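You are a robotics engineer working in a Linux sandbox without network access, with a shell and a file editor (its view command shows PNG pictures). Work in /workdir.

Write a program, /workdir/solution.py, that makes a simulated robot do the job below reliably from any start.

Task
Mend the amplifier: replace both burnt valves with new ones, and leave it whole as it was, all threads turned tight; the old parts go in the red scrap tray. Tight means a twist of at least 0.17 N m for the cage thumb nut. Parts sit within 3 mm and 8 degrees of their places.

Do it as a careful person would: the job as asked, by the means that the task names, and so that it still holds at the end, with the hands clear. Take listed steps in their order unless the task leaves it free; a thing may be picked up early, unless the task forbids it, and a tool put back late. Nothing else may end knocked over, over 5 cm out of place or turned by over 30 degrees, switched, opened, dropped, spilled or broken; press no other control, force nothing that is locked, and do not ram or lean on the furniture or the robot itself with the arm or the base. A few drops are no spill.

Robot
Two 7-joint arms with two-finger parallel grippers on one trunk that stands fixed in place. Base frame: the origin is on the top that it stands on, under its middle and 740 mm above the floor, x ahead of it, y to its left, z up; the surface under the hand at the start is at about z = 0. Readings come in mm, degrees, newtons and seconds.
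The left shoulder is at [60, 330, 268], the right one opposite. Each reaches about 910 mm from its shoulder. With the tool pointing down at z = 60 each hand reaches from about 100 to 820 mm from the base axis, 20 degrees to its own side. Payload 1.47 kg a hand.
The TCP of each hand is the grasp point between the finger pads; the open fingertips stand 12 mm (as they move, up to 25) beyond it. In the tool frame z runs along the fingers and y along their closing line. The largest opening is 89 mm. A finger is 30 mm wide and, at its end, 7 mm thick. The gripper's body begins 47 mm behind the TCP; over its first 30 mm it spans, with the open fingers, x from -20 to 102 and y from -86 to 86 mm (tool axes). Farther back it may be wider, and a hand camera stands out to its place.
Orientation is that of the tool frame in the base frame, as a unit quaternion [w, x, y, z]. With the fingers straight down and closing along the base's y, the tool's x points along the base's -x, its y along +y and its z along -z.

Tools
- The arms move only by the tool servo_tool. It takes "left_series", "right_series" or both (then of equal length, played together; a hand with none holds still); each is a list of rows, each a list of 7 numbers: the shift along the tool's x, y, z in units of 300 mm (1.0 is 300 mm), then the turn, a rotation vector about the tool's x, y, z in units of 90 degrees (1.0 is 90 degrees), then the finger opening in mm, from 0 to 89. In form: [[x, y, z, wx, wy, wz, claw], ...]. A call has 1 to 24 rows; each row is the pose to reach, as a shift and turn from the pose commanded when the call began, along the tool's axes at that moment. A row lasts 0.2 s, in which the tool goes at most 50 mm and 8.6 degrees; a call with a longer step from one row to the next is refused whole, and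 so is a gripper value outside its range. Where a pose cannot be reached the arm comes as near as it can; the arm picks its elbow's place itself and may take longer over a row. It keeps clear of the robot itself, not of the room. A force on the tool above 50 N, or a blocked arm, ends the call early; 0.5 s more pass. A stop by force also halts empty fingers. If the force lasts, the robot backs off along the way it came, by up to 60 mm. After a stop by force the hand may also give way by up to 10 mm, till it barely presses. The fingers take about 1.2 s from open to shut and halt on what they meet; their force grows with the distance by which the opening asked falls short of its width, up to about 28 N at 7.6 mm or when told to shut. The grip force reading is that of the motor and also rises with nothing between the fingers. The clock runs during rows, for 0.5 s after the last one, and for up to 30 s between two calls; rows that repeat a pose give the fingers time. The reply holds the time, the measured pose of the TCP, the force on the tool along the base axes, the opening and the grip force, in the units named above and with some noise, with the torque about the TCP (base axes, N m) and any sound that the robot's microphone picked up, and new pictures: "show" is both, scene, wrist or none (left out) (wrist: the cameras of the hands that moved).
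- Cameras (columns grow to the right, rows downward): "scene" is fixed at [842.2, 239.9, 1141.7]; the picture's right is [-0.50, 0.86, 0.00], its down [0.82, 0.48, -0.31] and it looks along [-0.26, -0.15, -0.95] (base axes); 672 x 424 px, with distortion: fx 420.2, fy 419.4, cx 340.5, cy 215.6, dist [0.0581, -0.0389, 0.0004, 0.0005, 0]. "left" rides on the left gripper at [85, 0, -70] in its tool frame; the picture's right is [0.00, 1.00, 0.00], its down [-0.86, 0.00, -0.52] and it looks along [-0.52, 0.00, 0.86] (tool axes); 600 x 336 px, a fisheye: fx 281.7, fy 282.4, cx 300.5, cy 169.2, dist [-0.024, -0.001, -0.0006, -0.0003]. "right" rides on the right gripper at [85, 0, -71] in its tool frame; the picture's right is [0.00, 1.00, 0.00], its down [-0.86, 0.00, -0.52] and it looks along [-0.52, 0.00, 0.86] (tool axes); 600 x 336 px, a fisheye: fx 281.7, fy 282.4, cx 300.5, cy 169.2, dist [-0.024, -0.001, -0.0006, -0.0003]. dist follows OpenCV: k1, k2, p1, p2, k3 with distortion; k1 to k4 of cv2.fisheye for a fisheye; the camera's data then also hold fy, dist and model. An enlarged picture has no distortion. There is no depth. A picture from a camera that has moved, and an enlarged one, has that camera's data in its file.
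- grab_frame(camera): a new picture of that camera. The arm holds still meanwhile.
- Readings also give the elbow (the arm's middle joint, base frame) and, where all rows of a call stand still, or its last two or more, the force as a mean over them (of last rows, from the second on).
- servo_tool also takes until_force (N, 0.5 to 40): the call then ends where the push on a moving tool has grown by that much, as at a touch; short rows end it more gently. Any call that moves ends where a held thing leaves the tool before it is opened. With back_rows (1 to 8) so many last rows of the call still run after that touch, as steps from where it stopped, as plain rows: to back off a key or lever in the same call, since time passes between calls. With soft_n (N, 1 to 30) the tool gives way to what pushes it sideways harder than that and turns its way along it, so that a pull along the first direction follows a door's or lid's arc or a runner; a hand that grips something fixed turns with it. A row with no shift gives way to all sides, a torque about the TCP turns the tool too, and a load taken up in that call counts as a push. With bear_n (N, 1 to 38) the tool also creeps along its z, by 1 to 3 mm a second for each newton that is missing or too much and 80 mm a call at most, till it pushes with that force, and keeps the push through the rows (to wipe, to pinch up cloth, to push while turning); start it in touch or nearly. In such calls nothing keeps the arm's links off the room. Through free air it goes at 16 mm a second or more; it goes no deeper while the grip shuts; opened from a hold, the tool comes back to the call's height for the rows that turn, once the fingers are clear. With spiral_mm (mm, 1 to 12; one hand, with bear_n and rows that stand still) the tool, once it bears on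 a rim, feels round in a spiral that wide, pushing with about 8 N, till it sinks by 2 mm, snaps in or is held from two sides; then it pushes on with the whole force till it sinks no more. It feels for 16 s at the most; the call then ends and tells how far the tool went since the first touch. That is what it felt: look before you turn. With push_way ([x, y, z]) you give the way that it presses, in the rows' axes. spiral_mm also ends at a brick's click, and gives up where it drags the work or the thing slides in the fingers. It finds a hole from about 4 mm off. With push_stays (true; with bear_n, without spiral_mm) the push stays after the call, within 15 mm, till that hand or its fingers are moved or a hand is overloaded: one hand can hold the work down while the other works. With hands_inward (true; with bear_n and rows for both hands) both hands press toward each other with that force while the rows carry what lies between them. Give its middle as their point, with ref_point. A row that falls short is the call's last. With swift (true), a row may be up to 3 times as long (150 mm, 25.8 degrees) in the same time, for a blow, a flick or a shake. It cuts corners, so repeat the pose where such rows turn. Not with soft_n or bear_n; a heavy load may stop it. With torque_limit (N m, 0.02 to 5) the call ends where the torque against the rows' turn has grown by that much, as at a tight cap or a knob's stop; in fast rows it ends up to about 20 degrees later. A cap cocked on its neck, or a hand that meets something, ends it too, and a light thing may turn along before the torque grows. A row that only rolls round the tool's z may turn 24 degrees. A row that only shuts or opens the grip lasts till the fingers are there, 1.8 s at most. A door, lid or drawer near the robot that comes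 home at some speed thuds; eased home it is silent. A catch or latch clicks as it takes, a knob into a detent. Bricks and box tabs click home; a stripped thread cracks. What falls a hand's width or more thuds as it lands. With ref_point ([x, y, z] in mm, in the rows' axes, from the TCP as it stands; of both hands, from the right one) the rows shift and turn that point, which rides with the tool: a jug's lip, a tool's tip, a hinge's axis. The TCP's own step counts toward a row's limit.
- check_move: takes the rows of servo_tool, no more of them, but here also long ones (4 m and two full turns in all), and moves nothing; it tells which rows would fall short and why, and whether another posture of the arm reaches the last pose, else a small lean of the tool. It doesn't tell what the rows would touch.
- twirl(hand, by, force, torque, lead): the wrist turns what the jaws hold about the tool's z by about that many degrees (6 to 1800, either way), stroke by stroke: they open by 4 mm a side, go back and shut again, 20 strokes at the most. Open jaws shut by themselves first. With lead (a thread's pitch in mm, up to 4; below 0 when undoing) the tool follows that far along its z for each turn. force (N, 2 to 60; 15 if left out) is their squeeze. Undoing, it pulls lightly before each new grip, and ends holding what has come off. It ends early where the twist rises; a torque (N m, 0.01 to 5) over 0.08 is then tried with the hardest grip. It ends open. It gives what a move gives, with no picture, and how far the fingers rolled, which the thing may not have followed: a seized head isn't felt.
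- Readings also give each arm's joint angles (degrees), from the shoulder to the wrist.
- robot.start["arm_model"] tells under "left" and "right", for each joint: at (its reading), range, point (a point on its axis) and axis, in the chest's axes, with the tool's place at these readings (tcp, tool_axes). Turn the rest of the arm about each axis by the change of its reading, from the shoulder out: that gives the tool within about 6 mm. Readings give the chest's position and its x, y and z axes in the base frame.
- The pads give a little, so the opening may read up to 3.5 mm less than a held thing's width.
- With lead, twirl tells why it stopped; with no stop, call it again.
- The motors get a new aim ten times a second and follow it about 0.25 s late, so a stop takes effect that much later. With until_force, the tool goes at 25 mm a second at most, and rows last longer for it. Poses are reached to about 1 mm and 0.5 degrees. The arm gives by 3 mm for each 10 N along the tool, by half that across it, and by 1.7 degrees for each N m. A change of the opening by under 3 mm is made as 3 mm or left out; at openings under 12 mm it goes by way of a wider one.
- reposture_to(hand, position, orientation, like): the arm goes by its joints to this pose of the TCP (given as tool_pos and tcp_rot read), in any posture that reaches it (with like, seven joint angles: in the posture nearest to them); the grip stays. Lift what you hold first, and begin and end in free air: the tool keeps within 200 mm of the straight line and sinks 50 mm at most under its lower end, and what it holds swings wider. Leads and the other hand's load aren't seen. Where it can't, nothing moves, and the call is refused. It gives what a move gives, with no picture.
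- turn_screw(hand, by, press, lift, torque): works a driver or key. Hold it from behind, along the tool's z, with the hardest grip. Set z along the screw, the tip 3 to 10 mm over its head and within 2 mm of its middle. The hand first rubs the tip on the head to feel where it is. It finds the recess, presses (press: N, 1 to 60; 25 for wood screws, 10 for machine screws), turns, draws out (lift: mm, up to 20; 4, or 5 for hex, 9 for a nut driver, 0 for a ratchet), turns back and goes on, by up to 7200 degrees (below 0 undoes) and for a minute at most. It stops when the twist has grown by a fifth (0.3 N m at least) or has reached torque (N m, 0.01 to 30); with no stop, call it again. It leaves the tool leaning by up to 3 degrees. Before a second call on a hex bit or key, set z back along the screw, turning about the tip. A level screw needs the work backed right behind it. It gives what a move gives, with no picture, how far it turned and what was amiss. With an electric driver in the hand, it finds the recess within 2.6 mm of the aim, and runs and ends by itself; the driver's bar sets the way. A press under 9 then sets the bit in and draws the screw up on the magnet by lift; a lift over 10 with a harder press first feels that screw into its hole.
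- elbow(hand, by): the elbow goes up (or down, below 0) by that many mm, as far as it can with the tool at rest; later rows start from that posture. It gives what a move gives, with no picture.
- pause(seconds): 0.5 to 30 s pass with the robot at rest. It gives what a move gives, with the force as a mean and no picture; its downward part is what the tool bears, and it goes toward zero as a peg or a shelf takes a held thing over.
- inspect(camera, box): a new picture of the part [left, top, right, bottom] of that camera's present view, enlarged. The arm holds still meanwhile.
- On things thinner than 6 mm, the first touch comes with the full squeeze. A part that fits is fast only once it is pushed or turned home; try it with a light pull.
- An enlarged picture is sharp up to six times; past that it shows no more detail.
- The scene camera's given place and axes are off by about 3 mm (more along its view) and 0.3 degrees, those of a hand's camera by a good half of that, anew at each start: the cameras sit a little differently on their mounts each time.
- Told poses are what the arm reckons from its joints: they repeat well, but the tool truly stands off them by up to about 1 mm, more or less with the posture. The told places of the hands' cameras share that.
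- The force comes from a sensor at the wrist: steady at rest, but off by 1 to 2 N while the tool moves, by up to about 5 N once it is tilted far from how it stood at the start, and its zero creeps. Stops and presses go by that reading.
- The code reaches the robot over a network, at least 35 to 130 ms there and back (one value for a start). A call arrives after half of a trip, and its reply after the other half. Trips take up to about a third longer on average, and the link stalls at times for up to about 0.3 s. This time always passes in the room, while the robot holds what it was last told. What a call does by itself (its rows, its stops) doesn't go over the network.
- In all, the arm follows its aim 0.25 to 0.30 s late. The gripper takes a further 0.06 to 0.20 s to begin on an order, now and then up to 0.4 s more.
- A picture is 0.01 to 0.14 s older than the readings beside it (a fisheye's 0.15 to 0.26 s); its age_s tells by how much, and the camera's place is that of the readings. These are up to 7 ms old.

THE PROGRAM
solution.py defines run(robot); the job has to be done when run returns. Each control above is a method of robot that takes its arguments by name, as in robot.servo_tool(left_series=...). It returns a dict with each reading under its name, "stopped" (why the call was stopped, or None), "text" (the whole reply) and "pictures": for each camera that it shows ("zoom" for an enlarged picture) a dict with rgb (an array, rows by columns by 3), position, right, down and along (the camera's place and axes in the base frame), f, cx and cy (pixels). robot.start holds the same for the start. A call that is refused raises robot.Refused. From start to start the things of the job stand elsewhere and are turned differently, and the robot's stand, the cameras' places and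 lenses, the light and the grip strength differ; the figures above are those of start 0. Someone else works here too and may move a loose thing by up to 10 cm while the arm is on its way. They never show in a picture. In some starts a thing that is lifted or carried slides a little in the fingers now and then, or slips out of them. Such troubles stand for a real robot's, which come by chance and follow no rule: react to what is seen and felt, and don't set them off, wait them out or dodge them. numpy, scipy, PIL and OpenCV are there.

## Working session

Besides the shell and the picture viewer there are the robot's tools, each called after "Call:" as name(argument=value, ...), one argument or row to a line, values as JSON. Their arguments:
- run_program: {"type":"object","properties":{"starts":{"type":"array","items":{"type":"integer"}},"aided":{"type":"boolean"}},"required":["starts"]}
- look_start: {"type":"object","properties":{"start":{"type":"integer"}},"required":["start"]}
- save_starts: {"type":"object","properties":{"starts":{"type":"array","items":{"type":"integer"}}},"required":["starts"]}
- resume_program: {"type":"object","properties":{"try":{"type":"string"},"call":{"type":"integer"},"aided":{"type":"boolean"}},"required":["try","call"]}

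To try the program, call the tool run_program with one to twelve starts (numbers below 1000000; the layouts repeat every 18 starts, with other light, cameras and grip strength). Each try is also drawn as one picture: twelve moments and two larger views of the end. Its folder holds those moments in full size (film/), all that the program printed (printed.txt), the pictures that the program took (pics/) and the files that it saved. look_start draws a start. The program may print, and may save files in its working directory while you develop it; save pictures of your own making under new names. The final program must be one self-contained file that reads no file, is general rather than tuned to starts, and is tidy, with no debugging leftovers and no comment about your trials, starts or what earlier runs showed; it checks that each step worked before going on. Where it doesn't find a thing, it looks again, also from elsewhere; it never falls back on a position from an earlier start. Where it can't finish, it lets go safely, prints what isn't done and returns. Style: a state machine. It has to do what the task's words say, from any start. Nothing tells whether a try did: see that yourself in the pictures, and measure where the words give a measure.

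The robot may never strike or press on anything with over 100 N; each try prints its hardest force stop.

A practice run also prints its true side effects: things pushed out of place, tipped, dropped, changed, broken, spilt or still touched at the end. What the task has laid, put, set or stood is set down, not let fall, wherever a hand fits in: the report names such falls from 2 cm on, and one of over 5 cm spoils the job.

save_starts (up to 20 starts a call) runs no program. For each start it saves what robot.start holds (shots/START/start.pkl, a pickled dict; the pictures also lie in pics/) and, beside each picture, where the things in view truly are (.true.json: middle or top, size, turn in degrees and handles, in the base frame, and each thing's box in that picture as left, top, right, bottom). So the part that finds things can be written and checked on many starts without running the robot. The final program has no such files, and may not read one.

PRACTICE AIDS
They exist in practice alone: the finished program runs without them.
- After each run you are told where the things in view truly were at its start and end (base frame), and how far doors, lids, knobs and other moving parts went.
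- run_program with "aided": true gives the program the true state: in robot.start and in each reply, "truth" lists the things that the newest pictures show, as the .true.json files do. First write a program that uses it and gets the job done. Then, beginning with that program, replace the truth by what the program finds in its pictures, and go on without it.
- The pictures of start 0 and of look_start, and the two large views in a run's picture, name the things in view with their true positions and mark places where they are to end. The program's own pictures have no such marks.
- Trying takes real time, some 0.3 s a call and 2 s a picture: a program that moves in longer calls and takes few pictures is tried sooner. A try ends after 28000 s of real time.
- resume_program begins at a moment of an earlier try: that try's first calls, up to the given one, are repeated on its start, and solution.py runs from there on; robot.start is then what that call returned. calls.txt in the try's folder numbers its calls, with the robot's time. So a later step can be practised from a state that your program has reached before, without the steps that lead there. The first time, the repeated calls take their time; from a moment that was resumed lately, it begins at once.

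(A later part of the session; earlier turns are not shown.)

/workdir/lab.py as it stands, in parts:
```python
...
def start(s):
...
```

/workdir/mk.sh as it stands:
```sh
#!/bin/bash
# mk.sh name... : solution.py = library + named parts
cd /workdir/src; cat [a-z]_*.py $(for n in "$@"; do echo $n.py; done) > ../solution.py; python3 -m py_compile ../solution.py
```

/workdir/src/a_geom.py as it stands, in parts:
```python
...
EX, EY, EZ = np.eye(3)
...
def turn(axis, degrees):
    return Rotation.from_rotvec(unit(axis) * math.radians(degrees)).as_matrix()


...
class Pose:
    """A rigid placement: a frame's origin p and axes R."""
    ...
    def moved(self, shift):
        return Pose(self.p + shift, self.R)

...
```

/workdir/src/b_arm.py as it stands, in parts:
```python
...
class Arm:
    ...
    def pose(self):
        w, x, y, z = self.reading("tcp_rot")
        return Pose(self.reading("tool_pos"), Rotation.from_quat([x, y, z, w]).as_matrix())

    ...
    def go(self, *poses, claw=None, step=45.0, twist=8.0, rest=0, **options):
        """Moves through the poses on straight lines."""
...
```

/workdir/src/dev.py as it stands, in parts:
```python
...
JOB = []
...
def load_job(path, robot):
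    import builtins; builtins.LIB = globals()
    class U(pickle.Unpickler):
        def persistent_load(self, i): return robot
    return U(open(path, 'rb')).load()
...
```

```bash
cd /workdir && sed -n 401,740p src/i_job.py
```

```text
    def turn_nut_over(self):
        """The right hand takes the nut by its faces and rolls half a turn."""
        giver, taker, nut = self.left, self.right, self.part
        giver.fly(TURNOVER * nut.hold.inverse())
        giver.see_load()
        pose, tips = giver.pose * nut.hold, PAD_HALF + nut.hold(EZ * NUT_HEIGHT / 2)[0] + FINGER_GAP
        if tips > 9.5:
            raise Setback("too little of the thumb nut stands out")
        tool = pose * Pose((tips + fingertip(NUT_HEIGHT), 0, NUT_HEIGHT / 2), axes_from(-EX, EY))
        taker.fly(tool.advanced(-45), NUT_HEIGHT + 14)
        taker.take_over(nut, pose, tool, NUT_HEIGHT)
        taker.play(taker.rolls(taker.aim, math.copysign(180, sum(taker.roll_room())), taker.claw))
        nut.hold *= Pose(EZ * NUT_HEIGHT, turn(EX, 180))
        self.purpose = "turn_over"
        return "take_nut_back"

    def take_nut_back(self):
        giver, taker, nut = self.right, self.left, self.part
        giver.fly(TURNOVER * nut.hold.inverse())
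        pose, reach = giver.pose * nut.hold, nut.hold.p[2] - fingertip(NUT_HEIGHT) - FINGER_GAP
        taker.fly(by_the_edge(pose, reach).advanced(-45), NUT_WIDTH + 14)
        seen = taker.sight(nut, pose, [3, 4, 0, 0, 0, 0])
        giver.check_load()
        if seen is None:
            raise Setback("the thumb nut is not seen in the right hand")
        aside = (seen.p - pose.p) @ pose.R[:, 1] * pose.R[:, 1]
        taker.take_over(nut, seen, by_the_edge(pose.moved(aside), reach), NUT_WIDTH)
        giver.go_home()
        return "choose"

    def tighten_nut(self):
        self.grasp_nut(1)
        return "screw_down"

    def screw_down(self):
        """Runs the nut down in quick strokes until it is snug, then tightens it slowly."""
        hand, nut = self.left, self.part
        for _ in range(12):
            if abs(hand.grip(NUT_SHUT) - NUT_WIDTH) > 3:
                nut.state, nut.pose = "missing", self.room.where(nut)
                raise Setback("the fingers have lost the thumb nut")
            start, lead = hand.aim, min(PITCH * self.stroke / 360, nut.rise)
            snug = hand.play(hand.rolls(start, self.stroke, NUT_SHUT, lead), swift=True, torque_limit=SNUG)
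            if snug and hand.wrench():
                nut.state, nut.rise = "mended", 0.0
                hand.grip(NUT_GAPE)
                hand.move(hand.aim.advanced(-45))
                return "check_seat"
            turned = (start.yaw - hand.aim.yaw + 5) % 360 - 5
            lead *= turned / self.stroke
            nut.rise -= lead
            end = start * Pose(EZ * lead, turn(EZ, turned))
            hand.play([(hand.aim, NUT_GAPE)] + hand.rolls(end, -turned, NUT_GAPE))
        nut.state = "fitted"
        raise Setback("the thumb nut does not get tight")

    # ---- burnt valves

    def pull_valve(self):
        hand, room, valve = self.left, self.room, self.part
        pose = room.where(valve)
        side = hand.easiest(pose.p, (pose.yaw + 90, pose.yaw - 90))[0] - pose.yaw
        self.right.go_home()
        hand.fly(from_above(pose, VALVE_GRIP + 75, side), 44)
        fit = fit_outline([hand.camera.close_up(room.amplifier(EZ * DECK), 130)], amplifier_outline(False),
                          room.amplifier, [2, 2, 0, 0, 0, 1], room.boxes_above(TRANSFORMER_TOP + 5), fine=0.8)
        if fit.support < 0.35 or norm(fit.pose.p - room.amplifier.p) > 2.5:
            self.measured = False
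            raise Setback("the amplifier is not where it was")
        hand.take(valve, pose, from_above(pose, VALVE_GRIP, side), GLASS_WIDTH)
        hand.draw_out(27, 3)
        hand.move(hand.aim.advanced(-105), step=30)
        return "choose"

    def see_tray(self):
        """Looks at the tray anew, and returns that view."""
        room = self.room
        view = self.left.look(room.tray(EZ * 15), 150, 300, None, 12)
        near = seek_outline([view], tray_outline, room.tray, 24, 4, 2.0)
        fit = fit_outline([view], tray_outline, near, [4, 4, 0, 0, 0, 2], fine=1.0)
        if fit.support * fit.seen < 0.4:
            raise Setback("the tray is not where it was")
        room.tray = fit.pose
        return view

    def scrap(self):
        hand, room = self.left, self.room
        hand.see_load()
        self.see_tray()
        options, others = [], [other.box(other.pose) for other in room.burnt if other.state == "scrapped"]
        for x, y, yaw in itertools.product(range(-50, 51, 10), range(-70, 71, 10), range(0, 360, 15)):
            spine = flat_pose(x, y, yaw)(np.outer((-14, 0, 25, 50), EX))
            to_walls = np.min((71, 96) - np.abs(spine[:, :2]))
            spare = min(to_walls, distance_to(others, room.tray(spine) + EZ * 18).min()) - 16
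            if spare > 6:
                place = room.tray * flat_pose(x, y, yaw)
                inward = wrap(place.yaw + 180 - hand.outward(place.p))
                options.append((max(inward / 40, -inward / 12) - min(spare, 24) / 5, *place.p[:2], place.yaw))
        hand.lay_down(options, TRAY_FLOOR, "scrapped")
        return "check_tray"

    def check_tray(self):
        """Counts the valves in the tray and notes how they lie."""
        room, view, poses = self.room, self.see_tray(), []
        for merit, near in Plan([view], room.tray.p, 120, 3.0).locate(base_pattern(TRAY_FLOOR), [0], 5, 28):
            if merit > 0.1 and room.in_tray(near.p) and len(poses) < len(room.burnt):
                pose = fit_loose_valve([view], near.p + EZ * TRAY_FLOOR, [])
                if pose and all(norm(pose.p - other.p) > 22 for other in poses):
                    poses.append(pose)
        for valve in room.burnt:
            if valve.state == "scrapped":
                valve.state, valve.pose = ("scrapped", poses.pop()) if poses else ("missing", valve.pose)
        return "choose"

    # ---- new valves, and valves that lie

    def fetch_standing(self):
        room, valve = self.room, self.part
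        hand = self.nearest(valve.pose.p)[0]
        hand.other.go_home()
        hand.fly(from_above(valve.pose, VALVE_GRIP + 55, hand.outward(valve.pose.p) - valve.pose.yaw), 60)
        pose = hand.circle(valve.pose, room.boxes(valve), [3, 3, 0, 3, 3, 0])
        if pose is None:
            valve.state = "missing"
            return "choose"
        tool, self.socket = hand.top_grip(valve, pose)
        self.purpose = "plug" if self.socket else "set_aside"
        hand.fly(tool.advanced(-55), GLASS_WIDTH + 14)
        hand.take(valve, pose, tool, GLASS_WIDTH)
        hand.draw_out(24, 5)
        hand.move(hand.aim.moved(EZ * 60), step=30)
        return "choose"

    def fetch_lying(self):
        """Decides how to get at a valve: take it as it is wanted, roll it clear first, or move it to open table."""
        valve, hands = self.part, self.nearest(self.part.pose.p)
        ways = [(self.left, FIRM, "scrap") if valve in self.room.burnt else (hands[0], PASSING, "hand_over")]
        ways += [(hand, uses, "set_aside") for uses in (FIRM, ("pinch",)) for hand in hands]
        for self.hand, uses, self.purpose in ways:
            self.grip = self.hand.lying_grip(valve, valve.pose, uses, WIDE_GAPE)
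            self.stroke = not self.grip and valve.rolls < 4 and self.hand.rolling_stroke(valve, uses)
            if self.stroke:
                return "roll_away"
            self.grip = self.grip or self.hand.lying_grip(valve, valve.pose, uses, NARROW_GAPE)
            if self.grip:
                return "pick_up"
        raise Setback(f"the {valve.name} lies where no hand can take it")

    def hover(self, tool, claw):
        """Goes to that pose by a lying valve and returns how the valve has shifted, or None if it is gone."""
        hand, valve = self.hand, self.part
        hand.other.go_home()
        hand.fly(tool, 55)
        pose = hand.sight(valve, valve.pose, [0, 3, 3, 4, 0, 0])
        if pose is None:
            valve.state = "missing"
            return None
        hand.grip(claw)
        shift, valve.pose = pose * valve.pose.inverse(), pose
        return shift

    def pick_up(self):
        hand, valve, (tool, width, gape) = self.hand, self.part, self.grip
        shift = self.hover(tool.advanced(-60), gape)
        if shift:
            hand.take(valve, valve.pose, shift * tool, width - 0.4)
            hand.move(hand.aim.advanced(-40), step=10)
        return "choose"

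    def roll_away(self):
        """Rolls a valve off what it lies against, under the fingertips."""
        hand, valve, (tool, way) = self.hand, self.part, self.stroke
        valve.rolls += 1
        shift = self.hover(tool.moved(EZ * 50), 12)
        if shift is None:
            return "choose"
        tool = shift * tool
        hand.line_up(tool.moved(EZ * 8))
        if not hand.feel(tool.moved(-EZ * 4), 2):
            raise Setback(f"the fingertips do not meet the {valve.name}")
        hand.go(hand.aim.moved(way * 2 * ROLL), step=4, rest=2, bear_n=3)
        hand.move(hand.aim.moved(EZ * 8), step=2)
        hand.move(hand.aim.moved(EZ * 40))
        valve.pose = valve.pose.moved(way * ROLL)
        return "find_again"

    def set_aside(self):
        """Lays a valve on open table, where the hand that is to have it can take it well."""
        hand, room, valve = self.hand, self.room, self.part
        taker, uses = (self.left, FIRM) if valve in room.burnt else (hand, PASSING)

        @functools.cache
        def suits(x, y, yaw):
            poses = [flat_pose(x, y, yaw) * resting_valve(-2, 0).moved(EY * roll) for roll in (-12, 12)]
            return all(taker.lying_grip(valve, pose, uses, WIDE_GAPE) for pose in poses)

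        here, cells, options = hand.pose * valve.hold, room.floor_cells[::3, ::3].reshape(-1, 3), []
        floor_room = room.floor_room()
        cells = np.array([cell for cell in cells[floor_room(cells) > 30]
                          if taker.span(cell) < min(660, taker.other.span(cell) - 30) and hand.span(cell) < 680])
        for yaw in range(0, 360, 20) if len(cells) else ():
            spares = floor_room(cells[:, None] + np.outer((-14, 20, 54), level(yaw))).min(1)
            options += [(norm(cell - here.p) / 100 - min(spare, 75) / 10 + max(0, 380 - hand.span(cell)) / 40
                         + abs(wrap(yaw + 180 - taker.outward(cell))) / 90, *cell[:2], yaw)
                        for cell, spare in zip(cells, spares) if spare > 34]
        hand.other.go_home()
        hand.go_home()
        hand.lay_down(options, 0, "loose", suits)
        return "find_again"

    def hand_over(self):
        """One hand holds the valve up by its base; the other finds its stripe and takes it by the top."""
        giver, taker, valve = self.hand, self.hand.other, self.part
        rolled = rolled_for(valve.hold)
        giver.fly(HANDOVERS[giver.side] * rolled * valve.hold.inverse())
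        giver.see_load()
        pose = giver.pose * valve.hold
        taker.fly(from_above(pose * rolled.inverse(), VALVE_GRIP + 55, 0), 60)
        pose = taker.circle(pose, [], [3, 3, 3, 3, 3, 0])
        giver.check_load()
        if pose is None:
            raise Setback("the valve's stripe is not seen")
        tool, self.socket = taker.top_grip(valve, pose)
        taker.fly(tool.advanced(-55), GLASS_WIDTH + 14)
        taker.take_over(valve, pose, tool, GLASS_WIDTH)
        self.purpose = "plug" if self.socket else "set_aside"
        giver.go_home()
        return "choose"

    def plug(self):
        hand, room, valve = self.hand, self.room, self.part
        seat = room.amplifier * self.socket
        hand.other.go_home()
        hand.fly((seat * valve.hold.inverse()).moved(EZ * 125))
        hand.see_load()
        tool = seat * valve.hold.inverse()
        hand.move(tool.moved(EZ * 125))
        hand.move(tool.moved(EZ * 70), step=20, rest=2)
        rim = seat.moved(EZ * (SOCKET_TOP - SEATED_HEIGHT))
        fit = fit_outline([hand.camera.close_up(rim.p, 28)], socket_outline, rim, [5, 5, 0, 0, 0, 2], fine=0.3)
        if fit.support < 0.5:
            hand.move(tool.moved(EZ * 125))
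            raise Setback("the socket is not where it was")
        seat = seat.moved(fit.pose.p - rim.p)
        self.measured &= norm(fit.pose.p - rim.p) < 2
        snaps = self.link.snaps
        if hand.lower_onto(seat, 14, 7) > ON_RIM:
            hand.grope(10, 4)
        if hand.height_over(seat) > ON_RIM:
            hand.draw_out(20, 4)
            hand.move(tool.moved(EZ * 125), step=20)
            raise Setback("the new valve does not go into its socket")
        if self.link.snaps == snaps:
            hand.push_down(24, tool.p[2] - 1)
        valve.seat, home = self.socket, self.link.snaps > snaps
        hand.let_go("mended" if home else "started", 75, 12)
        return "check_seat" if home else "choose"

    def press_valve(self):
        """Presses a valve that has not snapped in on its top, with shut fingertips, and feels how high it ends."""
        hand, valve, snaps = self.left, self.part, self.link.snaps
        self.hand = hand
        seat = self.room.amplifier * valve.seat
        side = hand.easiest(seat.p, (seat.yaw, seat.yaw + 180))[0] - seat.yaw
        tool = from_above(seat, VALVE_TOP + fingertip(SHUT), side)
        self.right.go_home()
        hand.fly(tool.moved(EZ * 45), 44)
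        pose = hand.sight(valve, seat.moved(EZ * 5), [1.5, 1.5, 6, 3, 3, 0])
        if pose is None:
            valve.state, valve.pose = "missing", seat
            return "choose"
        hand.grip(SHUT)
        hand.line_up(tool.moved(EZ * 18))
        hand.feel(tool.moved(-EZ * 4), 3, 2.5)
        hand.push_down(40, tool.p[2] - 3)
        rise = hand.pose.p[2] - tool.p[2]
        hand.go(tool.moved(EZ * 15), step=5)
        hand.grip(44)
        hand.move(tool.moved(EZ * 45))
        if self.link.snaps == snaps and abs(rise) > 2:
            valve.state, valve.pose = "missing", seat
            raise Setback("the new valve does not go home")
        valve.state = "mended"
        return "check_seat"

    # ---- setbacks, and the end

    def recover(self):
        """Draws back, and doubts more with each setback on the same part."""
        part, self.measured = self.part, False
        if part:
            part.misses += 1
            if part.state in ("loose", "stray", "standing"):
                part.state = "missing"
            elif part.state == "held" and part.misses % 3 == 0:
                self.purpose = "set_aside"
        for hand in self.hands:
            hand.withdraw()
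        return "choose" if self.left.load is self.room.cage and part.misses % 2 else "survey"

    def give_up(self):
        for self.hand in self.hands:
            self.hand.withdraw()
            self.part = self.hand.load
            if self.part and self.part.kind == "valve":
                self.set_aside()
            elif self.part:
                self.park()
        return "finish"

    def lower_loads(self):
        """Lets a load that finds no place straight down onto whatever is beneath it."""
        for hand in self.hands:
            if hand.load and hand.feel(hand.aim.moved(-EZ * hand.aim.p[2]), 3):
                hand.let_go("loose", 60)
        return "finish"

    def finish(self):
        for hand in self.hands:
            hand.try_flight(hand.home, 89)
        return "report"

    def report(self):
        undone = [f"{part.name} ({part.state})" for part in self.room.parts if part.state not in ("mended", "scrapped")]
        print("Not done: " + ", ".join(undone) if undone else "The amplifier is mended.")
        return None


def run(robot):
    job, state = Job(robot), "survey"
    while state:
        state = job.step(state)
```

```bash
cd /workdir && sed -n 85,255p src/b_arm.py; cat src/dev.py; cat src/e21.py; cat src/e20.py; cat ts.sh tt.sh
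```

```text
        self.chain = Kinematics(start["arm_model"][side], chest)
        self.aim = self.pose
        self.claw = min(89.0, self.opening)
        self.camera = self.load = None

    def reading(self, name):
        return np.array(self.link.latest[f"{self.side}_{name}"], float)

    @property
    def pose(self):
        w, x, y, z = self.reading("tcp_rot")
        return Pose(self.reading("tool_pos"), Rotation.from_quat([x, y, z, w]).as_matrix())

    @property
    def joints(self):
        return self.reading("joint angles")

    @property
    def force(self):
        return self.reading("wrist_force")

    @property
    def torque(self):
        return self.reading("wrist_torque")

    @property
    def opening(self):
        return float(self.reading("opening"))

    def finger_boxes(self):
        tool, pad, tip = self.pose, self.opening / 2, fingertip(self.opening)
        return [item for side in (-1, 1) for item in (
            box(tool, (-16, 16), (side * (pad - 0.5), side * (pad + 10)), (tip - 40, tip + 1)),
            box(tool, (-18, 18), (side * (pad + 2), side * (pad + 38)), (-60, tip - 30)))]

    def shape(self, with_camera=True):
        """Boxes round the arm as it stands."""
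        tool, points = self.pose, self.chain.forward(self.joints)[1]
        boxes = [rod(points[a], points[b], radius) for a, b, radius in ((0, 2, 68), (3, 4, 85), (4, 6, 56))]
        boxes += [rod(points[0] * (1, 1, 0), points[0], 65), box(tool, (-54, 38), (-60, 60), (-150, -55))]
        return boxes + self.finger_boxes() + ([box(tool, (30, 104), (-30, 30), (-120, -47))] if with_camera else [])

    def play(self, steps, **options):
        """Runs (pose, opening) rows. Returns why the call was stopped, or None."""
        for first in range(0, len(steps), 24):
            part, rows, roll = steps[first:first + 24], [], np.zeros(3)
            for pose, claw in part:
                shift = self.aim.inverse() * pose
                w = rotvec(shift.R)
                if norm(w) > 1e-6 and norm(w - roll) > 180:
                    w = w - 360 * unit(w)
                roll = w
                rows.append([*map(float, shift.p / 300), *map(float, w / 90), float(claw)])
            stopped = self.link.call("servo_tool", **{f"{self.side}_series": rows}, **options)["stopped"]
            way = [self.aim] + [pose for pose, _ in part]
            self.aim, self.claw = part[-1]
            distance, angle = self.aim.gap(self.pose)
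            if stopped and "row's line" in stopped:
                self.aim = self.nearest_on(way)
            elif stopped or "bear_n" in options or (distance > 15 or angle > 5) and norm(self.force) < 10:
                self.aim = self.pose
            if stopped:
                return stopped
        return None

    def reposture(self, joints):
        """Brings the arm to about these joint angles with the tool where it is, unless the robot finds no way."""
        x, y, z, w = map(float, Rotation.from_matrix(self.aim.R).as_quat())
        try:
            return self.link.call("reposture_to", hand=self.side, position=self.aim.p.tolist(),
                                  orientation=[w, x, y, z], like=joints.tolist())["stopped"]
        except self.link.robot.Refused:
            return None

    def nearest_on(self, way):
        """The pose on a chain of rows that is nearest to the measured one."""
        here = self.pose
        poses = [a.toward(b, share) for a, b in zip(way, way[1:]) for share in np.linspace(0, 1, 41)]
        return min(poses, key=lambda pose: math.hypot(*pose.gap(here)))

    def line(self, start, end, claw, step=45.0, twist=8.0):
        distance, angle = start.gap(end)
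        count = max(1, math.ceil(distance / step), math.ceil(angle / twist))
        return [(start.toward(end, k / count), claw) for k in range(1, count + 1)]

    def go(self, *poses, claw=None, step=45.0, twist=8.0, rest=0, **options):
        """Moves through the poses on straight lines."""
        claw = self.claw if claw is None else claw
        steps, start = [], self.aim
        for pose in poses:
            steps += self.line(start, pose, claw, step, twist)
            start = pose
        return self.play(steps + steps[-1:] * rest, **options)

    def arm_room(self, joints, obstacles):
        """The room that the forearm has to spare from one list of boxes, and the upper arm from the other."""
        points = self.chain.forward(joints)[1]
        return vec(distance_to(obstacles[0], np.linspace(points[3], points[4], 8)).min() - 95,
                   distance_to(obstacles[1], np.linspace(points[0], points[2], 13)[4:]).min() - 85)

    def column_gap(self, pose):
        """How near the gripper and its camera come to the axis of the arm's own column."""
        corners = pose([(102, 0, -70), (0, 60, -100), (0, -60, -100), (-54, 0, -100)])
        return np.linalg.norm((corners - self.chain.shoulder)[:, :2], axis=1).min()

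    def course(self, goal, start, joints, obstacles=((), ())):
        """The poses on a straight way to the goal and the joint angles at its end, or None.

        It rolls the way round that keeps the wrist off its stop, never lets the wrist straighten out, keeps the
        arm off the obstacles and the gripper off the column."""
        swing = unit(np.cross(start.R[:, 2], goal.R[:, 2])) * angle_between(start.R[:, 2], goal.R[:, 2])
        roll = rotvec((from_rotvec(swing) @ start.R).T @ goal.R)[2]

        def way(twist):
            count = max(1, math.ceil(norm(goal.p - start.p) / 45), math.ceil(abs(twist) / 20 + norm(swing) / 10))
            return [Pose(start.p + s * (goal.p - start.p), from_rotvec(s * swing) @ start.R @ turn(EZ, s * twist))
                    for s in np.arange(1, count + 1) / count]

        least_bend, least_room = min(18.0, joints[5]), np.minimum(0, self.arm_room(joints, obstacles) - 3)
        for pose in way(roll)[-1::-2][::-1]:
            joints = self.chain.solve(pose, joints)
            if joints is None or joints[5] < least_bend or np.any(self.arm_room(joints, obstacles) < least_room):
                return None
        tool, _, axes = self.chain.forward(joints)
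        roll += (wrap(joints[6]) - joints[6]) * np.sign(axes[6] @ tool.R[:, 2])
        joints[6] = wrap(joints[6])
        poses, least_gap = way(roll), min(110, self.column_gap(start) - 3)
        if abs(joints[6]) > self.chain.high[6] or min(map(self.column_gap, poses)) < least_gap:
            return None
        return poses, joints

    def settle(self, goal):
        """Trims the aim if the tool has come to rest beside the goal."""
        here = self.pose
        miss = goal.p - here.p
        if norm(np.cross(miss, goal.R[:, 2])) > 1.0 or here.gap(goal)[1] > 0.7:
            self.go(Pose(self.aim.p + 0.7 * miss, goal.R @ here.R.T @ self.aim.R))

    def grip(self, claw, rest=0):
        self.play([(self.aim, claw)] * (1 + rest))
        return self.opening

    def rolls(self, start, degrees, claw, advance=0.0, twist=23.5):
        count = max(1, math.ceil(abs(degrees) / twist))
        return [(start * Pose(EZ * advance * k / count, turn(EZ, degrees * k / count)), claw)
                for k in range(1, count + 1)]

    def roll_room(self):
        """How far the wrist can roll about the tool's z: (back, forth), the first one negative."""
        tool, _, axes = self.chain.forward(self.joints)
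        ends = np.sign(axes[6] @ tool.R[:, 2]) * (vec(self.chain.low[6], self.chain.high[6]) - self.joints[6])
        return ends.min(), ends.max()


class Link:
    """The robot's controls, with the newest readings and the number of snaps heard."""

    def __init__(self, robot):
        self.robot, self.latest, self.snaps = robot, dict(robot.start), 0

    def call(self, control, **arguments):
        reply = getattr(self.robot, control)(**arguments)
        self.latest.update(reply)
        self.snaps += any("heard" in line and "snap" in line for line in reply["text"].splitlines())
        return reply




# ---- development only
import time, pickle, os, json, sys, glob, io, traceback
_call = Link.call
def note(*a):
    with open('trace.txt', 'a') as f: print(*a, file=f)
def _traced(self, control, **k):
    t = time.time()
    r = _call(self, control, **k)
    self.n = getattr(self, 'n', 0) + 1
    hs = [h for h in HANDS if h + '_series' in k or k.get('hand') == h]
    s = f"#{self.n} t={self.latest['time_s']:.1f} ({time.time()-t:.0f}r) {control[:5]}"
    for h in hs:
        L = self.latest
        s += f" {h[0]}[{len(k.get(h+'_series',[]))}] {L[h+'_tool_pos']} F{L[h+'_wrist_force']} T{L[h+'_wrist_torque']} op {L[h+'_opening']}/{L[h+'_grip_force']} j{[round(L[h+'_joint angles'][i]) for i in (0,1,2,6)]}".replace(', ', ',')
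    s += ''.join(f' {a}={b}' for a, b in k.items() if a in ('until_force', 'bear_n', 'spiral_mm', 'torque_limit'))
    ex = [l[:260] for l in r['text'].split('\n') if l and not l.startswith(('left_', 'right_', 'chest', 'time_s', 'left joints', 'right joints', 'truth'))]
    if control in ('inspect', 'grab_frame'):
        key = 'zoom' if control == 'inspect' else k['camera']
        s += ' ' + k['camera']; ex = []
        pickle.dump({'pic': r['pictures'][key], 'camera': k['camera'], 'error': {h: a.camera.error for h, a in JOB[0].scene.arms.items()},
                     'state': {a: b for a, b in self.latest.items() if a not in ('pictures', 'arm_model')}}, open(f'p{self.n:03d}.pkl', 'wb'))
    note(s, *[e.replace('the force on the tool changed by as much as was asked; the commanded pose now lies on the row\'s line, as far along as the tool got', 'FORCE') for e in ex])
    return r
Link.call = _traced
JOB = []
def P(p): return f"{p.p.round(1).tolist()} yaw {p.yaw:.1f} z{p.R[:,2].round(3).tolist()}".replace(', ', ',')
_fit = fit_outline
def fit_outline(views, outline, pose, slack, *a, **k):
    f = _fit(views, outline, pose, slack, *a, **k)
    who = sys._getframe(1).f_code.co_name
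    if who not in ('fit_loose_valve', '<genexpr>'):
        note(f"     fit {who} {outline.__name__} sup {f.support:.2f} seen {f.seen:.2f} moved {(f.pose.p-pose.p).round(1).tolist()} {pose.gap(f.pose)[1]:.1f}deg -> {P(f.pose)}")
    return f
def _logged(name, show):
    inner = globals()[name]
    def outer(*a, **k):
        r = inner(*a, **k); note('     ', name, show(r)); return r
    globals()[name] = outer
_logged('mount_error', lambda r: None if r is None else r.round(2))
_logged('stripe_turned', lambda r: f"{P(r[0])} clarity {r[1]:.2f}")
_logged('fit_loose_valve', lambda r: '0.00 None' if r is None else f"1.00 {P(r)}")
_logged('looks_burnt', str)
_likely = Room.likely_places
def _likely2(self, *a):
    r = _likely(self, *a); note('      likely', a[0], [p.p.round().astype(int).tolist() for p in r[:8]]); return r
Room.likely_places = _likely2
class _Pick(pickle.Pickler):
    def persistent_id(self, o): return 'robot' if o is JOB[0].link.robot else None
    def reducer_override(self, o):
        if isinstance(o, type) and o.__name__ in ('Job', 'Link', 'Room', 'Hand', 'Part', 'Pose', 'Camera', 'View', 'Kinematics'):
            return eval, (f"__import__('builtins').LIB['{o.__name__}']",)
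        return NotImplemented
def load_job(path, robot):
    import builtins; builtins.LIB = globals()
    class U(pickle.Unpickler):
        def persistent_load(self, i): return robot
    return U(open(path, 'rb')).load()
_step = Job.step
def _stepped(self, state):
    JOB[:] = [self]
    if state not in ('choose', 'use_load'):
        n = getattr(self.link, 'n', 0)
        for v in [self.scene.lens, self.left.camera.lens, self.right.camera.lens]: v.blurred = {}
        _Pick(open(f'ck_{n:03d}_{state}.pkl', 'wb')).dump((self, state))
        note(f'== {state} (call {n}) real {time.time()-T0:.0f}s', [p.state for p in self.room.parts])
        tr = [(t['name'][:9], t.get('centre'), t['yaw'], t.get('tilt')) for t in self.link.latest.get('truth', []) if t['name'] in ('new valve', 'cage thumb nut', 'valve cage', 'burnt valve', 'valve block')]
        if tr: note('     truth', str(tr).replace('.0', '').replace(', ', ','))
    if state in STOP_AT and getattr(self.link, 'n', 0) > N0[0]: print('stopping at', state); return None
    k = sum(self.setbacks.values())
    nxt = _step(self, state)
    if sum(self.setbacks.values()) > k:
        note('!! SETBACK', state)
        if sum(self.setbacks.values()) - N0[1] >= MAX_SETBACKS: return None
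    return nxt
Job.step = _stepped
T0 = time.time(); STOP_AT = (); RESUME = None; MAX_SETBACKS = 1; N0 = [0, 0]
_run = run
def run(robot):
    if not RESUME:
        pickle.dump(dict(robot.start), open('start.pkl', 'wb'))
        job, state = Job(robot), 'survey'
        while state:
            state = job.step(state); state = globals().get('HOOK', lambda j, s: s)(job, state)
        return
    job, state = load_job(glob.glob('/workdir/runs/' + RESUME + '*')[0], robot)
    job.link.snaps = 0; job.link.latest.update(robot.start); N0[:] = job.link.n, sum(job.setbacks.values()); JOB[:] = [job]
    state = globals().get('FIX', lambda j, s: s)(job, state)
    while state:
        state = job.step(state); state = globals().get('HOOK', lambda j, s: s)(job, state)
def run(robot):
    job = Job(robot); JOB[:] = [job]; h = job.left; h.claw = 14.4
    base = h.aim; z0 = base.p[2]
    print('start', base.p, h.force, h.opening)
    h.go(base.moved(EZ * 4), step=2, rest=1); print('up', h.pose.p, h.force); f0 = h.force
    for dy in (2, 1, 0, -1, -2):
        row = []
        for dx in (-2, -1, 0, 1, 2):
            top = base.moved((dx, dy, 3))
            h.go(top, rest=1); p = h.pose.p
            st = h.go(top.moved(-EZ * 6.5), step=2.5, until_force=7)
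            row.append(f"({p[0]-base.p[0]:+.1f},{p[1]-base.p[1]:+.1f}) {h.pose.p[2]-z0:+.1f}{'*' if st else ' '}")
            h.go(top, step=3)
        print(' | '.join(row))
    for dx, dy in ((0, 0), (2, 2), (-2, 2), (2, -2), (-2, -2)):
        top = base.moved((dx, dy, 3)); h.go(top, rest=1); out = []
        for dz in (-2, -4, -6):
            h.go(top.moved(EZ * (dz - 3)), step=2.5, rest=1)
            out.append(f"{(h.pose.p - base.p).round(1).tolist()} F{(h.force - f0).round(1).tolist()}")
            if h.pose.p[2] < z0 - 3: break
        print((dx, dy), *out); h.go(top, step=3)
RESUME='029_start118/ck_399_search_near'; MAX_SETBACKS=4
def FIX(job,state):
    for h in job.hands: h.home_joints=h.chain.solve(h.home,ELBOW_UP,upright=True)
    job.setbacks.clear(); N0[1]=0
    return state
#!/bin/bash
# ts.sh run [pattern] : states and fits of a trace
cat runs/$1*/printed.txt; grep -v "^#\|truth" runs/$1*/trace.txt | grep "${2:-.}" | cut -c1-170 | sed "s/'fitted'/F/g; s/'missing'/?/g; s/'loose'/L/g; s/'scrapped'/S/g; s/'mended'/M/g"
#!/bin/bash
# tt.sh run from to : calls of a trace
awk -v a=$2 -v b=$3 '/^#/{n=substr($1,2)+0} n>=a&&n<=b' runs/$1*/trace.txt | grep -v "truth" | sed "s/ servo / /; s/'fitted'/F/g; s/'missing'/?/g; s/'loose'/L/g; s/'scrapped'/S/g; s/'mended'/M/g; s/stopped in row/STOP/; s/(left hand)//; s/(right hand)//" | cut -c1-${4:-330}
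```

```bash
cd /workdir && ls runs | tail -20; ./tt.sh 032_start126 195 212 260; ls runs/032_start126*/ | grep ck_ | tr '\n' ' '
```

```text
029_start115
029_start116
029_start117
029_start118
029_start119
030_start4
031_start118
032_start120
032_start121
032_start122
032_start123
032_start124
032_start125
032_start126
032_start127
032_start130
032_start131
032_start132
032_start135
033_start126
#195 t=416.2 (3r) repos r[0] [419.7,-380.1,360.0] F[0.4,-0.1,0.2] T[0.01,0.04,0.0] op 88.8/0.1 j[-8,-22,0,-8]
== plug (call 195) real 819s [L, L, L, S, S, 'held', L]
#196 t=419.9 (6r) l[15] [522.7,142.9,240.0] F[-0.5,0.3,0.0] T[-0.02,-0.08,0.0] op 28.4/27.3 j[36,5,-14,74]
#197 t=419.9 (1r) inspe left
     fit see_load valve_outline sup 0.72 seen 0.85 moved [-0.7, 0.7, 1.7] 1.0deg -> [521.6,143.2,209.7] yaw -1.9 z[0.015,0.016,1.0]
#198 t=420.9 (1r) l[1] [523.2,141.4,239.0] F[-0.2,0.4,-0.1] T[-0.05,-0.05,0.0] op 28.4/28.3 j[36,6,-14,75]
#199 t=422.5 (4r) l[5] [523.5,142.3,183.5] F[-0.5,0.0,-0.3] T[0.0,-0.09,0.0] op 28.4/27.7 j[36,8,-14,74]
#200 t=422.5 (1r) inspe left
     fit plug socket_outline sup 0.90 seen 1.00 moved [0.3, 0.5, 0.0] 0.2deg -> [524.3,143.7,54.0] yaw -1.9 z[-0.0,-0.0,1.0]
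#201 t=423.9 (4r) l[3] [523.3,143.1,132.5] F[-0.3,0.1,-0.4] T[-0.01,-0.05,0.01] op 28.4/28.1 j[39,13,-18,72]
#202 t=424.7 (3r) l[1] [524.3,142.5,132.9] F[-0.3,0.1,-0.2] T[-0.01,-0.06,-0.01] op 28.4/27.5 j[40,13,-18,73]
#203 t=426.5 (4r) l[10] [524.5,142.3,125.8] F[-1.1,0.4,0.4] T[0.02,0.14,0.02] op 28.4/27.7 j[39,14,-18,72] until_force=7 STOP 6 : FORCE
#204 t=443.8 (45r) l[2] [527.6,144.6,121.3] F[1.7,3.2,7.4] T[0.18,-0.19,-0.08] op 28.0/28.8 j[38,14,-16,68] bear_n=10 spiral_mm=4 the left tool went since the first touch: [2.8, 2.4, -5.4]
#205 t=444.6 (3r) l[1] [526.1,144.1,121.4] F[2.0,5.3,7.4] T[0.39,-0.15,-0.15] op 28.0/27.5 j[39,14,-17,73]
#206 t=445.6 (3r) l[2] [526.3,144.0,121.4] F[-1.7,5.6,15.2] T[0.48,0.05,-0.12] op 28.0/28.2 j[38,14,-17,73]
#207 t=446.7 (3r) l[2] [526.1,144.2,121.4] F[-3.7,5.2,20.0] T[0.5,0.18,-0.11] op 28.0/27.8 j[38,14,-17,73]
#208 t=447.7 (3r) l[2] [526.0,144.5,121.3] F[-4.5,5.5,24.4] T[0.42,0.25,-0.12] op 28.0/28.4 j[38,14,-17,72]
#209 t=449.0 (4r) l[3] [525.8,144.0,121.4] F[1.9,3.2,6.8] T[0.27,-0.17,-0.11] op 28.0/27.9 j[38,14,-17,73]
#210 t=450.6 (4r) l[1] [525.7,143.9,121.5] F[-0.2,0.4,0.0] T[-0.05,-0.03,0.01] op 40.0/0.1 j[38,14,-17,73]
#211 t=454.2 (9r) l[8] [522.5,140.4,191.0] F[-0.3,0.0,0.0] T[0.0,-0.04,0.0] op 40.0/0.0 j[39,8,-17,74] until_force=6
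== press_valve (call 211) real 919s [L, L, L, S, S, 'started', L]
#212 t=457.1 (4r) l[11] [521.5,141.9,193.2] F[-0.2,0.4,0.0] T[-0.05,-0.04,0.0] op 44.0/0.1 j[34,8,-13,19]
ck_000_survey.pkl ck_011_measure.pkl ck_021_undo_nut.pkl ck_041_park.pkl ck_047_undo_nut.pkl ck_067_park.pkl ck_073_lift_cage.pkl ck_080_park.pkl ck_086_pull_valve.pkl ck_093_scrap.pkl ck_101_check_tray.pkl ck_103_pull_valve.pkl ck_110_scrap.pkl ck_118_check_tray.pkl ck_120_search_block.pkl ck_120_search_seats.pkl ck_155_fetch_lying.pkl ck_155_roll_away.pkl ck_163_find_again.pkl ck_169_fetch_lying.pkl ck_169_pick_up.pkl ck_177_hand_over.pkl ck_195_plug.pkl ck_211_press_valve.pkl ck_231_recover.pkl ck_234_survey.pkl ck_244_search_seats.pkl ck_248_measure.pkl ck_256_fetch_standing.pkl ck_269_plug.pkl ck_286_check_seat.pkl ck_287_fetch_lying.pkl ck_287_pick_up.pkl ck_296_hand_over.pkl ck_313_plug.pkl ck_329_check_seat.pkl ck_330_fetch_part.pkl ck_330_lift_part.pkl ck_336_fit_cage.pkl ck_344_check_seat.pkl ck_345_fetch_part.pkl ck_345_lift_part.pkl ck_352_fit_nut.pkl ck_359_screw_down.pkl ck_382_check_seat.pkl ck_383_fetch_part.pkl ck_383_lift_part.pkl ck_390_fit_nut.pkl ck_398_screw_down.pkl ck_421_check_seat.pkl ck_422_finish.pkl ck_423_report.pkl 
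```

```bash
cd /workdir && ./tt.sh 032_start121 183 200 240; echo; ./tt.sh 032_start125 284 300 240
```

```text
#183 t=394.8 (5r) r[11] [419.8,-379.9,360.0] F[0.2,-0.2,0.4] T[0.02,0.02,0.0] op 88.8/0.0 j[11,-23,-15,-2]
== plug (call 183) real 808s [L, L, L, S, S, 'held', L]
#184 t=399.2 (10r) l[18] [560.1,42.1,240.5] F[0.1,-0.2,-0.2] T[0.03,0.03,0.0] op 28.8/27.9 j[46,21,-19,79]
#185 t=399.2 (2r) inspe left
     fit see_load valve_outline sup 0.75 seen 0.88 moved [-1.2, -0.7, 0.8] 0.6deg -> [559.3,42.1,209.1] yaw -1.6 z[0.005,0.005,1.0]
#186 t=400.3 (2r) l[1] [560.9,42.1,239.4] F[0.3,-0.1,0.2] T[0.0,0.05,0.01] op 28.8/27.9 j[46,22,-20,79]
#187 t=402.0 (4r) l[5] [561.6,42.5,184.9] F[0.3,-0.1,0.3] T[0.0,0.05,0.0] op 28.8/28.0 j[46,24,-19,79]
#188 t=402.0 (1r) inspe left
     fit plug socket_outline sup 0.91 seen 1.00 moved [0.5, 0.0, -0.0] 0.1deg -> [559.2,41.6,54.0] yaw -1.9 z[-0.0,-0.0,1.0]
#189 t=403.4 (3r) l[3] [561.9,42.7,133.6] F[-0.2,-0.4,0.0] T[0.05,-0.03,0.0] op 28.8/27.9 j[45,27,-18,78]
#190 t=404.2 (2r) l[1] [560.8,41.5,134.7] F[-0.1,-0.1,-0.1] T[0.02,-0.01,0.0] op 28.8/27.7 j[46,27,-18,78]
#191 t=406.1 (5r) l[10] [561.1,41.3,128.4] F[-0.2,-0.5,1.1] T[0.08,0.02,0.0] op 28.8/27.8 j[45,27,-18,78] until_force=7 STOP 6 : FORCE
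#192 t=410.9 (12r) l[2] [557.8,39.5,121.7] F[0.5,-0.3,0.9] T[0.0,-0.04,0.02] op 28.8/27.6 j[46,28,-18,79] bear_n=10 spiral_mm=4 the left tool went since the first touch: [-3.4, -2.1, -6.5] STOP 2 : it sank and bears again, or is held from t
#193 t=411.9 (2r) l[2] [557.9,39.4,121.7] F[-1.5,0.7,5.9] T[0.1,0.12,0.04] op 28.8/27.6 j[46,28,-18,79]
#194 t=413.0 (2r) l[2] [558.4,39.3,121.1] F[-3.4,1.8,11.0] T[0.21,0.22,0.05] op 28.8/28.0 j[46,28,-18,79]
#195 t=414.0 (3r) l[2] [558.0,39.5,120.2] F[-3.3,1.8,14.6] T[0.2,0.22,0.06] op 28.8/28.0 j[46,28,-18,79]
#196 t=415.1 (3r) l[2] [557.7,39.5,119.3] F[-5.1,2.6,18.7] T[0.24,0.3,0.09] op 28.8/27.9 j[46,28,-17,79]
#197 t=416.1 (2r) l[2] [557.5,39.9,115.5] F[-1.9,2.7,16.4] T[0.01,0.11,0.03] op 28.8/28.2 j[46,28,-17,79] heard: snap
#198 t=417.4 (3r) l[3] [557.9,39.7,115.5] F[0.6,0.3,0.7] T[-0.14,-0.06,0.04] op 28.8/27.8 j[46,28,-17,79]
#199 t=418.6 (3r) l[1] [557.7,39.6,115.3] F[0.1,0.1,0.4] T[-0.04,0.01,0.0] op 40.5/0.1 j[46,28,-17,79]
#200 t=422.3 (6r) l[8] [557.0,38.0,190.4] F[0.2,-0.5,0.1] T[0.06,0.03,0.0] op 40.5/0.0 j[46,23,-18,80] until_force=6
== check_seat (call 200) real 875s [L, L, L, S, S, M, L]

#284 t=567.1 (6r) r[11] [419.4,-380.5,358.2] F[-0.2,-0.4,-0.1] T[0.05,-0.04,0.01] op 88.8/0.0 j[-5,-22,-2,-7]
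== plug (call 284) real 1173s [L, L, L, S, S, M, 'held']
#285 t=569.8 (6r) l[10] [650.6,192.2,242.2] F[0.1,1.0,0.4] T[-0.13,-0.01,-0.02] op 28.8/27.9 j[32,29,-26,62]
#286 t=571.2 (3r) repos l[0] [651.8,192.2,241.7] F[0.0,0.8,0.8] T[-0.12,0.0,-0.03] op 28.8/28.3 j[13,27,0,69]
#287 t=571.2 (2r) inspe left
     fit see_load valve_outline sup 0.75 seen 0.88 moved [0.0, 0.9, -0.0] 0.5deg -> [651.6,192.9,209.3] yaw 1.4 z[0.006,0.008,1.0]
#288 t=572.3 (2r) l[1] [650.7,191.2,240.8] F[0.0,1.1,1.0] T[-0.16,-0.01,-0.04] op 28.8/28.1 j[14,27,-1,70]
#289 t=574.0 (4r) l[5] [651.0,191.4,186.3] F[0.2,0.7,1.1] T[-0.11,0.02,-0.02] op 28.8/27.6 j[14,28,-1,70]
#290 t=574.0 (1r) inspe left
     fit plug socket_outline sup 0.97 seen 1.00 moved [0.2, 1.3, -0.0] 0.3deg -> [651.1,193.5,54.0] yaw 1.2 z[0.0,0.0,1.0]
#291 t=575.5 (3r) l[3] [651.6,192.5,135.2] F[-0.2,0.8,1.1] T[-0.11,-0.04,-0.03] op 28.8/28.4 j[14,31,-1,70]
#292 t=577.5 (6r) l[10] [651.2,191.7,127.3] F[-0.5,0.7,1.0] T[-0.15,0.08,-0.03] op 28.8/28.0 j[14,32,-1,70] until_force=7 STOP 7 : FORCE
#293 t=594.9 (56r) l[2] [652.9,194.7,120.1] F[1.6,2.7,4.6] T[0.0,-0.1,-0.02] op 28.8/28.2 j[14,33,-1,69] bear_n=10 spiral_mm=4 the left tool went since the first touch: [1.5, 2.7, -7.3]
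#294 t=595.8 (3r) l[1] [652.0,194.0,120.2] F[2.9,3.8,3.6] T[0.05,-0.28,-0.03] op 28.8/28.3 j[14,32,-1,69]
#295 t=596.9 (3r) l[2] [652.1,193.9,120.2] F[0.5,3.8,8.4] T[0.07,-0.11,-0.03] op 28.8/28.0 j[14,32,-1,69]
#296 t=597.9 (2r) l[2] [652.3,193.7,120.1] F[-2.4,3.5,14.5] T[0.04,0.16,-0.03] op 28.8/27.7 j[14,32,-1,70]
#297 t=599.0 (2r) l[2] [651.8,194.1,119.8] F[-3.5,3.4,17.9] T[0.03,0.19,-0.04] op 28.8/27.8 j[14,32,-1,69]
#298 t=600.1 (3r) l[2] [651.7,193.9,119.2] F[-5.2,3.6,22.3] T[0.04,0.29,-0.02] op 28.8/28.1 j[14,32,-1,69]
#299 t=601.2 (4r) l[2] [651.8,193.3,115.3] F[-4.6,1.5,22.9] T[0.0,0.23,0.01] op 28.8/28.7 j[14,32,-1,69] heard: snap
#300 t=602.4 (4r) l[3] [651.8,193.2,115.3] F[1.4,1.9,4.9] T[-0.14,-0.1,-0.01] op 28.8/28.4 j[14,32,-1,69]
```

```bash
cd /workdir && cat > src/e21.py <<'EOF'
def run(robot):
    job, _ = load_job('/workdir/runs/032_start126/ck_195_plug.pkl', robot); JOB[:] = [job]
    job.link.latest.update(robot.start)
    h = job.left; h.claw = 14.4; h.aim = h.pose
    base = h.aim; z0 = base.p[2]
    print('start', base.p, h.force, h.opening, [t for t in robot.start.get('truth', []) if 'new' in t['name']])
    h.go(base.moved(EZ * 4), step=2, rest=1); print('up', h.pose.p, h.force); f0 = h.force
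    for yaw in (0, -5):
      print('yaw', yaw)
      for dy in (2, 1, 0, -1, -2):
        row = []
        for dx in (-2, -1, 0, 1, 2):
            top = Pose(base.p + (dx, dy, 3), turn(EZ, yaw) @ base.R)
            h.go(top, rest=1); p = h.pose.p
            st = h.go(top.moved(-EZ * 7.5), step=2.5, until_force=7)
            row.append(f"({p[0]-base.p[0]:+.1f},{p[1]-base.p[1]:+.1f}) {h.pose.p[2]-z0:+.1f}{'*' if st else ' '}")
            h.go(top, step=3)
        print(' | '.join(row))
EOF
./mk.sh dev e21
```

```text
(no output)
```

Call:
resume_program(
  try="032_start126",
  call=203,
  aided=true,
)

```text
start 126: the program ran to its end; ended at 593 s after 151 calls; force stops 0; side effects: head new1 is still touched; picture: runs/034_start126/film.png
truly, at the start (base frame, mm): amplifier chassis middle [532.0, 168.0, 77.0], turned 88.0 degrees; valve cage middle [525.0, 169.0, 96.0], turned 88.0 degrees; new valve middle [510.0, -165.0, 16.0], turned -17.0 degrees; new valve middle [666.0, -52.0, 15.0], turned 9.0 degrees; cage thumb nut middle [523.0, 101.0, 149.0], turned 88.0 degrees; cage thumb nut middle [527.0, 237.0, 149.0], turned 88.0 degrees; burnt valve middle [524.0, 143.0, 84.0], turned 88.0 degrees; burnt valve middle [526.0, 195.0, 84.0], turned 88.0 degrees; red scrap tray top [653.0, 496.0, 3.0], turned 113.0 degrees; amplifier leaflet middle [263.0, 140.0, 133.0], turned 81.0 degrees; green band t-shirt middle [461.0, -444.0, 46.0], its own corners (two of the hem, then the upper outer ends) [[363.0, -401.0, 2.0], [395.0, -420.0, 1.0], [365.0, -484.0, 30.0], [365.0, -469.0, 4.0]], the middle of its top edge [520.0, -465.0, 79.0], 13% lying open; valve block middle [622.0, -130.0, 12.0], turned 95.0 degrees; orange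 jack plug middle [364.0, 546.0, 16.0], turned 0.0 degrees; orange jack plug middle [398.0, 546.0, 16.0], turned 1.0 degrees; blue jack plug middle [324.0, 546.0, 16.0], turned 178.0 degrees
truly, at the end (base frame, mm): amplifier chassis middle [532.0, 168.0, 77.0], turned 88.0 degrees; valve cage middle [433.0, 414.0, 46.0], turned 180.0 degrees; new valve middle [510.0, -165.0, 16.0], turned -17.0 degrees; new valve middle [525.0, 140.0, 98.0], turned 92.0 degrees; cage thumb nut middle [673.0, 173.0, 6.0], turned 144.0 degrees; cage thumb nut middle [674.0, 305.0, 6.0], turned 137.0 degrees; burnt valve middle [609.0, 466.0, 18.0], turned 161.0 degrees; burnt valve middle [666.0, 494.0, 19.0], turned 145.0 degrees; red scrap tray top [653.0, 496.0, 3.0], turned 113.0 degrees; amplifier leaflet middle [263.0, 140.0, 133.0], turned 81.0 degrees; valve block middle [622.0, -130.0, 12.0], turned 95.0 degrees; green band t-shirt middle [461.0, -444.0, 46.0], its own corners (two of the hem, then the upper outer ends) [[363.0, -401.0, 2.0], [395.0, -420.0, 1.0], [365.0, -484.0, 30.0], [365.0, -469.0, 4.0]], the middle of its top edge [520.0, -465.0, 79.0], 13% lying open; red scrap tray middle [653.0, 496.0, 15.0], turned 113.0 degrees; orange jack plug middle [398.0, 546.0, 16.0], turned 1.0 degrees
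start [524.4 142.4 126. ] [-1.1  0.4  0.4] 28.4 [{'name': 'new valve', 'centre': [510.0, -165.0, 16.0], 'size': [32.0, 32.0, 88.0], 'yaw': -17.0, 'tilt': 92, 'foot_top_z': [-8.0, 40.0]}, {'name': 'new valve', 'centre': [524.0, 142.0, 95.0], 'size': [32.0, 32.0, 88.0], 'yaw': 93.0, 'tilt': 1, 'foot_top_z': [50.0, 139.0]}]
up [524.7 142.7 130.7] [-0.3  0.1 -0.5]
yaw 0
(-2.2,+1.8) +2.5* | (-1.6,+2.4) +2.4* | (-0.6,+1.9) +2.4* | (+0.9,+2.3) +2.5* | (+1.9,+1.8) +2.6*
(-2.6,+0.4) -1.6  | (-1.7,+0.6) -1.9  | (-0.1,+1.0) -1.6  | (+0.7,+1.0) +0.7* | (+1.6,+0.9) +1.3*
(-2.7,-0.1) +2.3* | (-2.0,-0.2) -1.8  | (-0.6,+0.0) -1.5  | (+0.3,+0.1) +0.6* | (+1.5,-0.1) +1.9*
(-2.4,-1.3) +2.4* | (-1.9,-1.7) +2.4* | (-0.5,-1.7) -0.8* | (+0.1,-1.4) +1.0* | (+1.3,-2.4) +2.2*
(-2.6,-2.8) -1.8  | (-2.4,-2.6) -2.1  | (-1.5,-2.4) +0.8* | (+0.1,-2.6) +1.7* | (+1.7,-3.5) +2.3*
yaw -5
(-3.1,+0.5) +2.2* | (-2.9,+0.5) +2.0* | (-1.5,+0.4) +2.1* | (+0.0,+0.9) +2.1* | (+0.2,+1.3) +1.9*
(-3.0,-0.4) -2.3  | (-2.1,-0.3) -2.4  | (-1.3,-0.6) -2.4  | (+0.0,-0.4) +0.7* | (+0.5,-0.4) +1.9*
(-3.7,-1.1) -2.1  | (-2.3,-0.6) -2.6  | (-1.3,-0.7) -2.6  | (-0.4,-0.3) +0.2* | (+0.3,-0.8) +0.9*
(-3.2,-2.4) +2.0* | (-3.3,-1.7) -2.7  | (-1.5,-2.4) -2.6  | (-0.8,-1.7) -1.2* | (+0.2,-1.7) +1.9*
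(-3.7,-2.7) -2.8  | (-2.6,-3.4) -3.1  | (-1.7,-2.8) +0.4* | (-0.7,-2.7) +1.3* | (-0.7,-3.0) +2.0*
```

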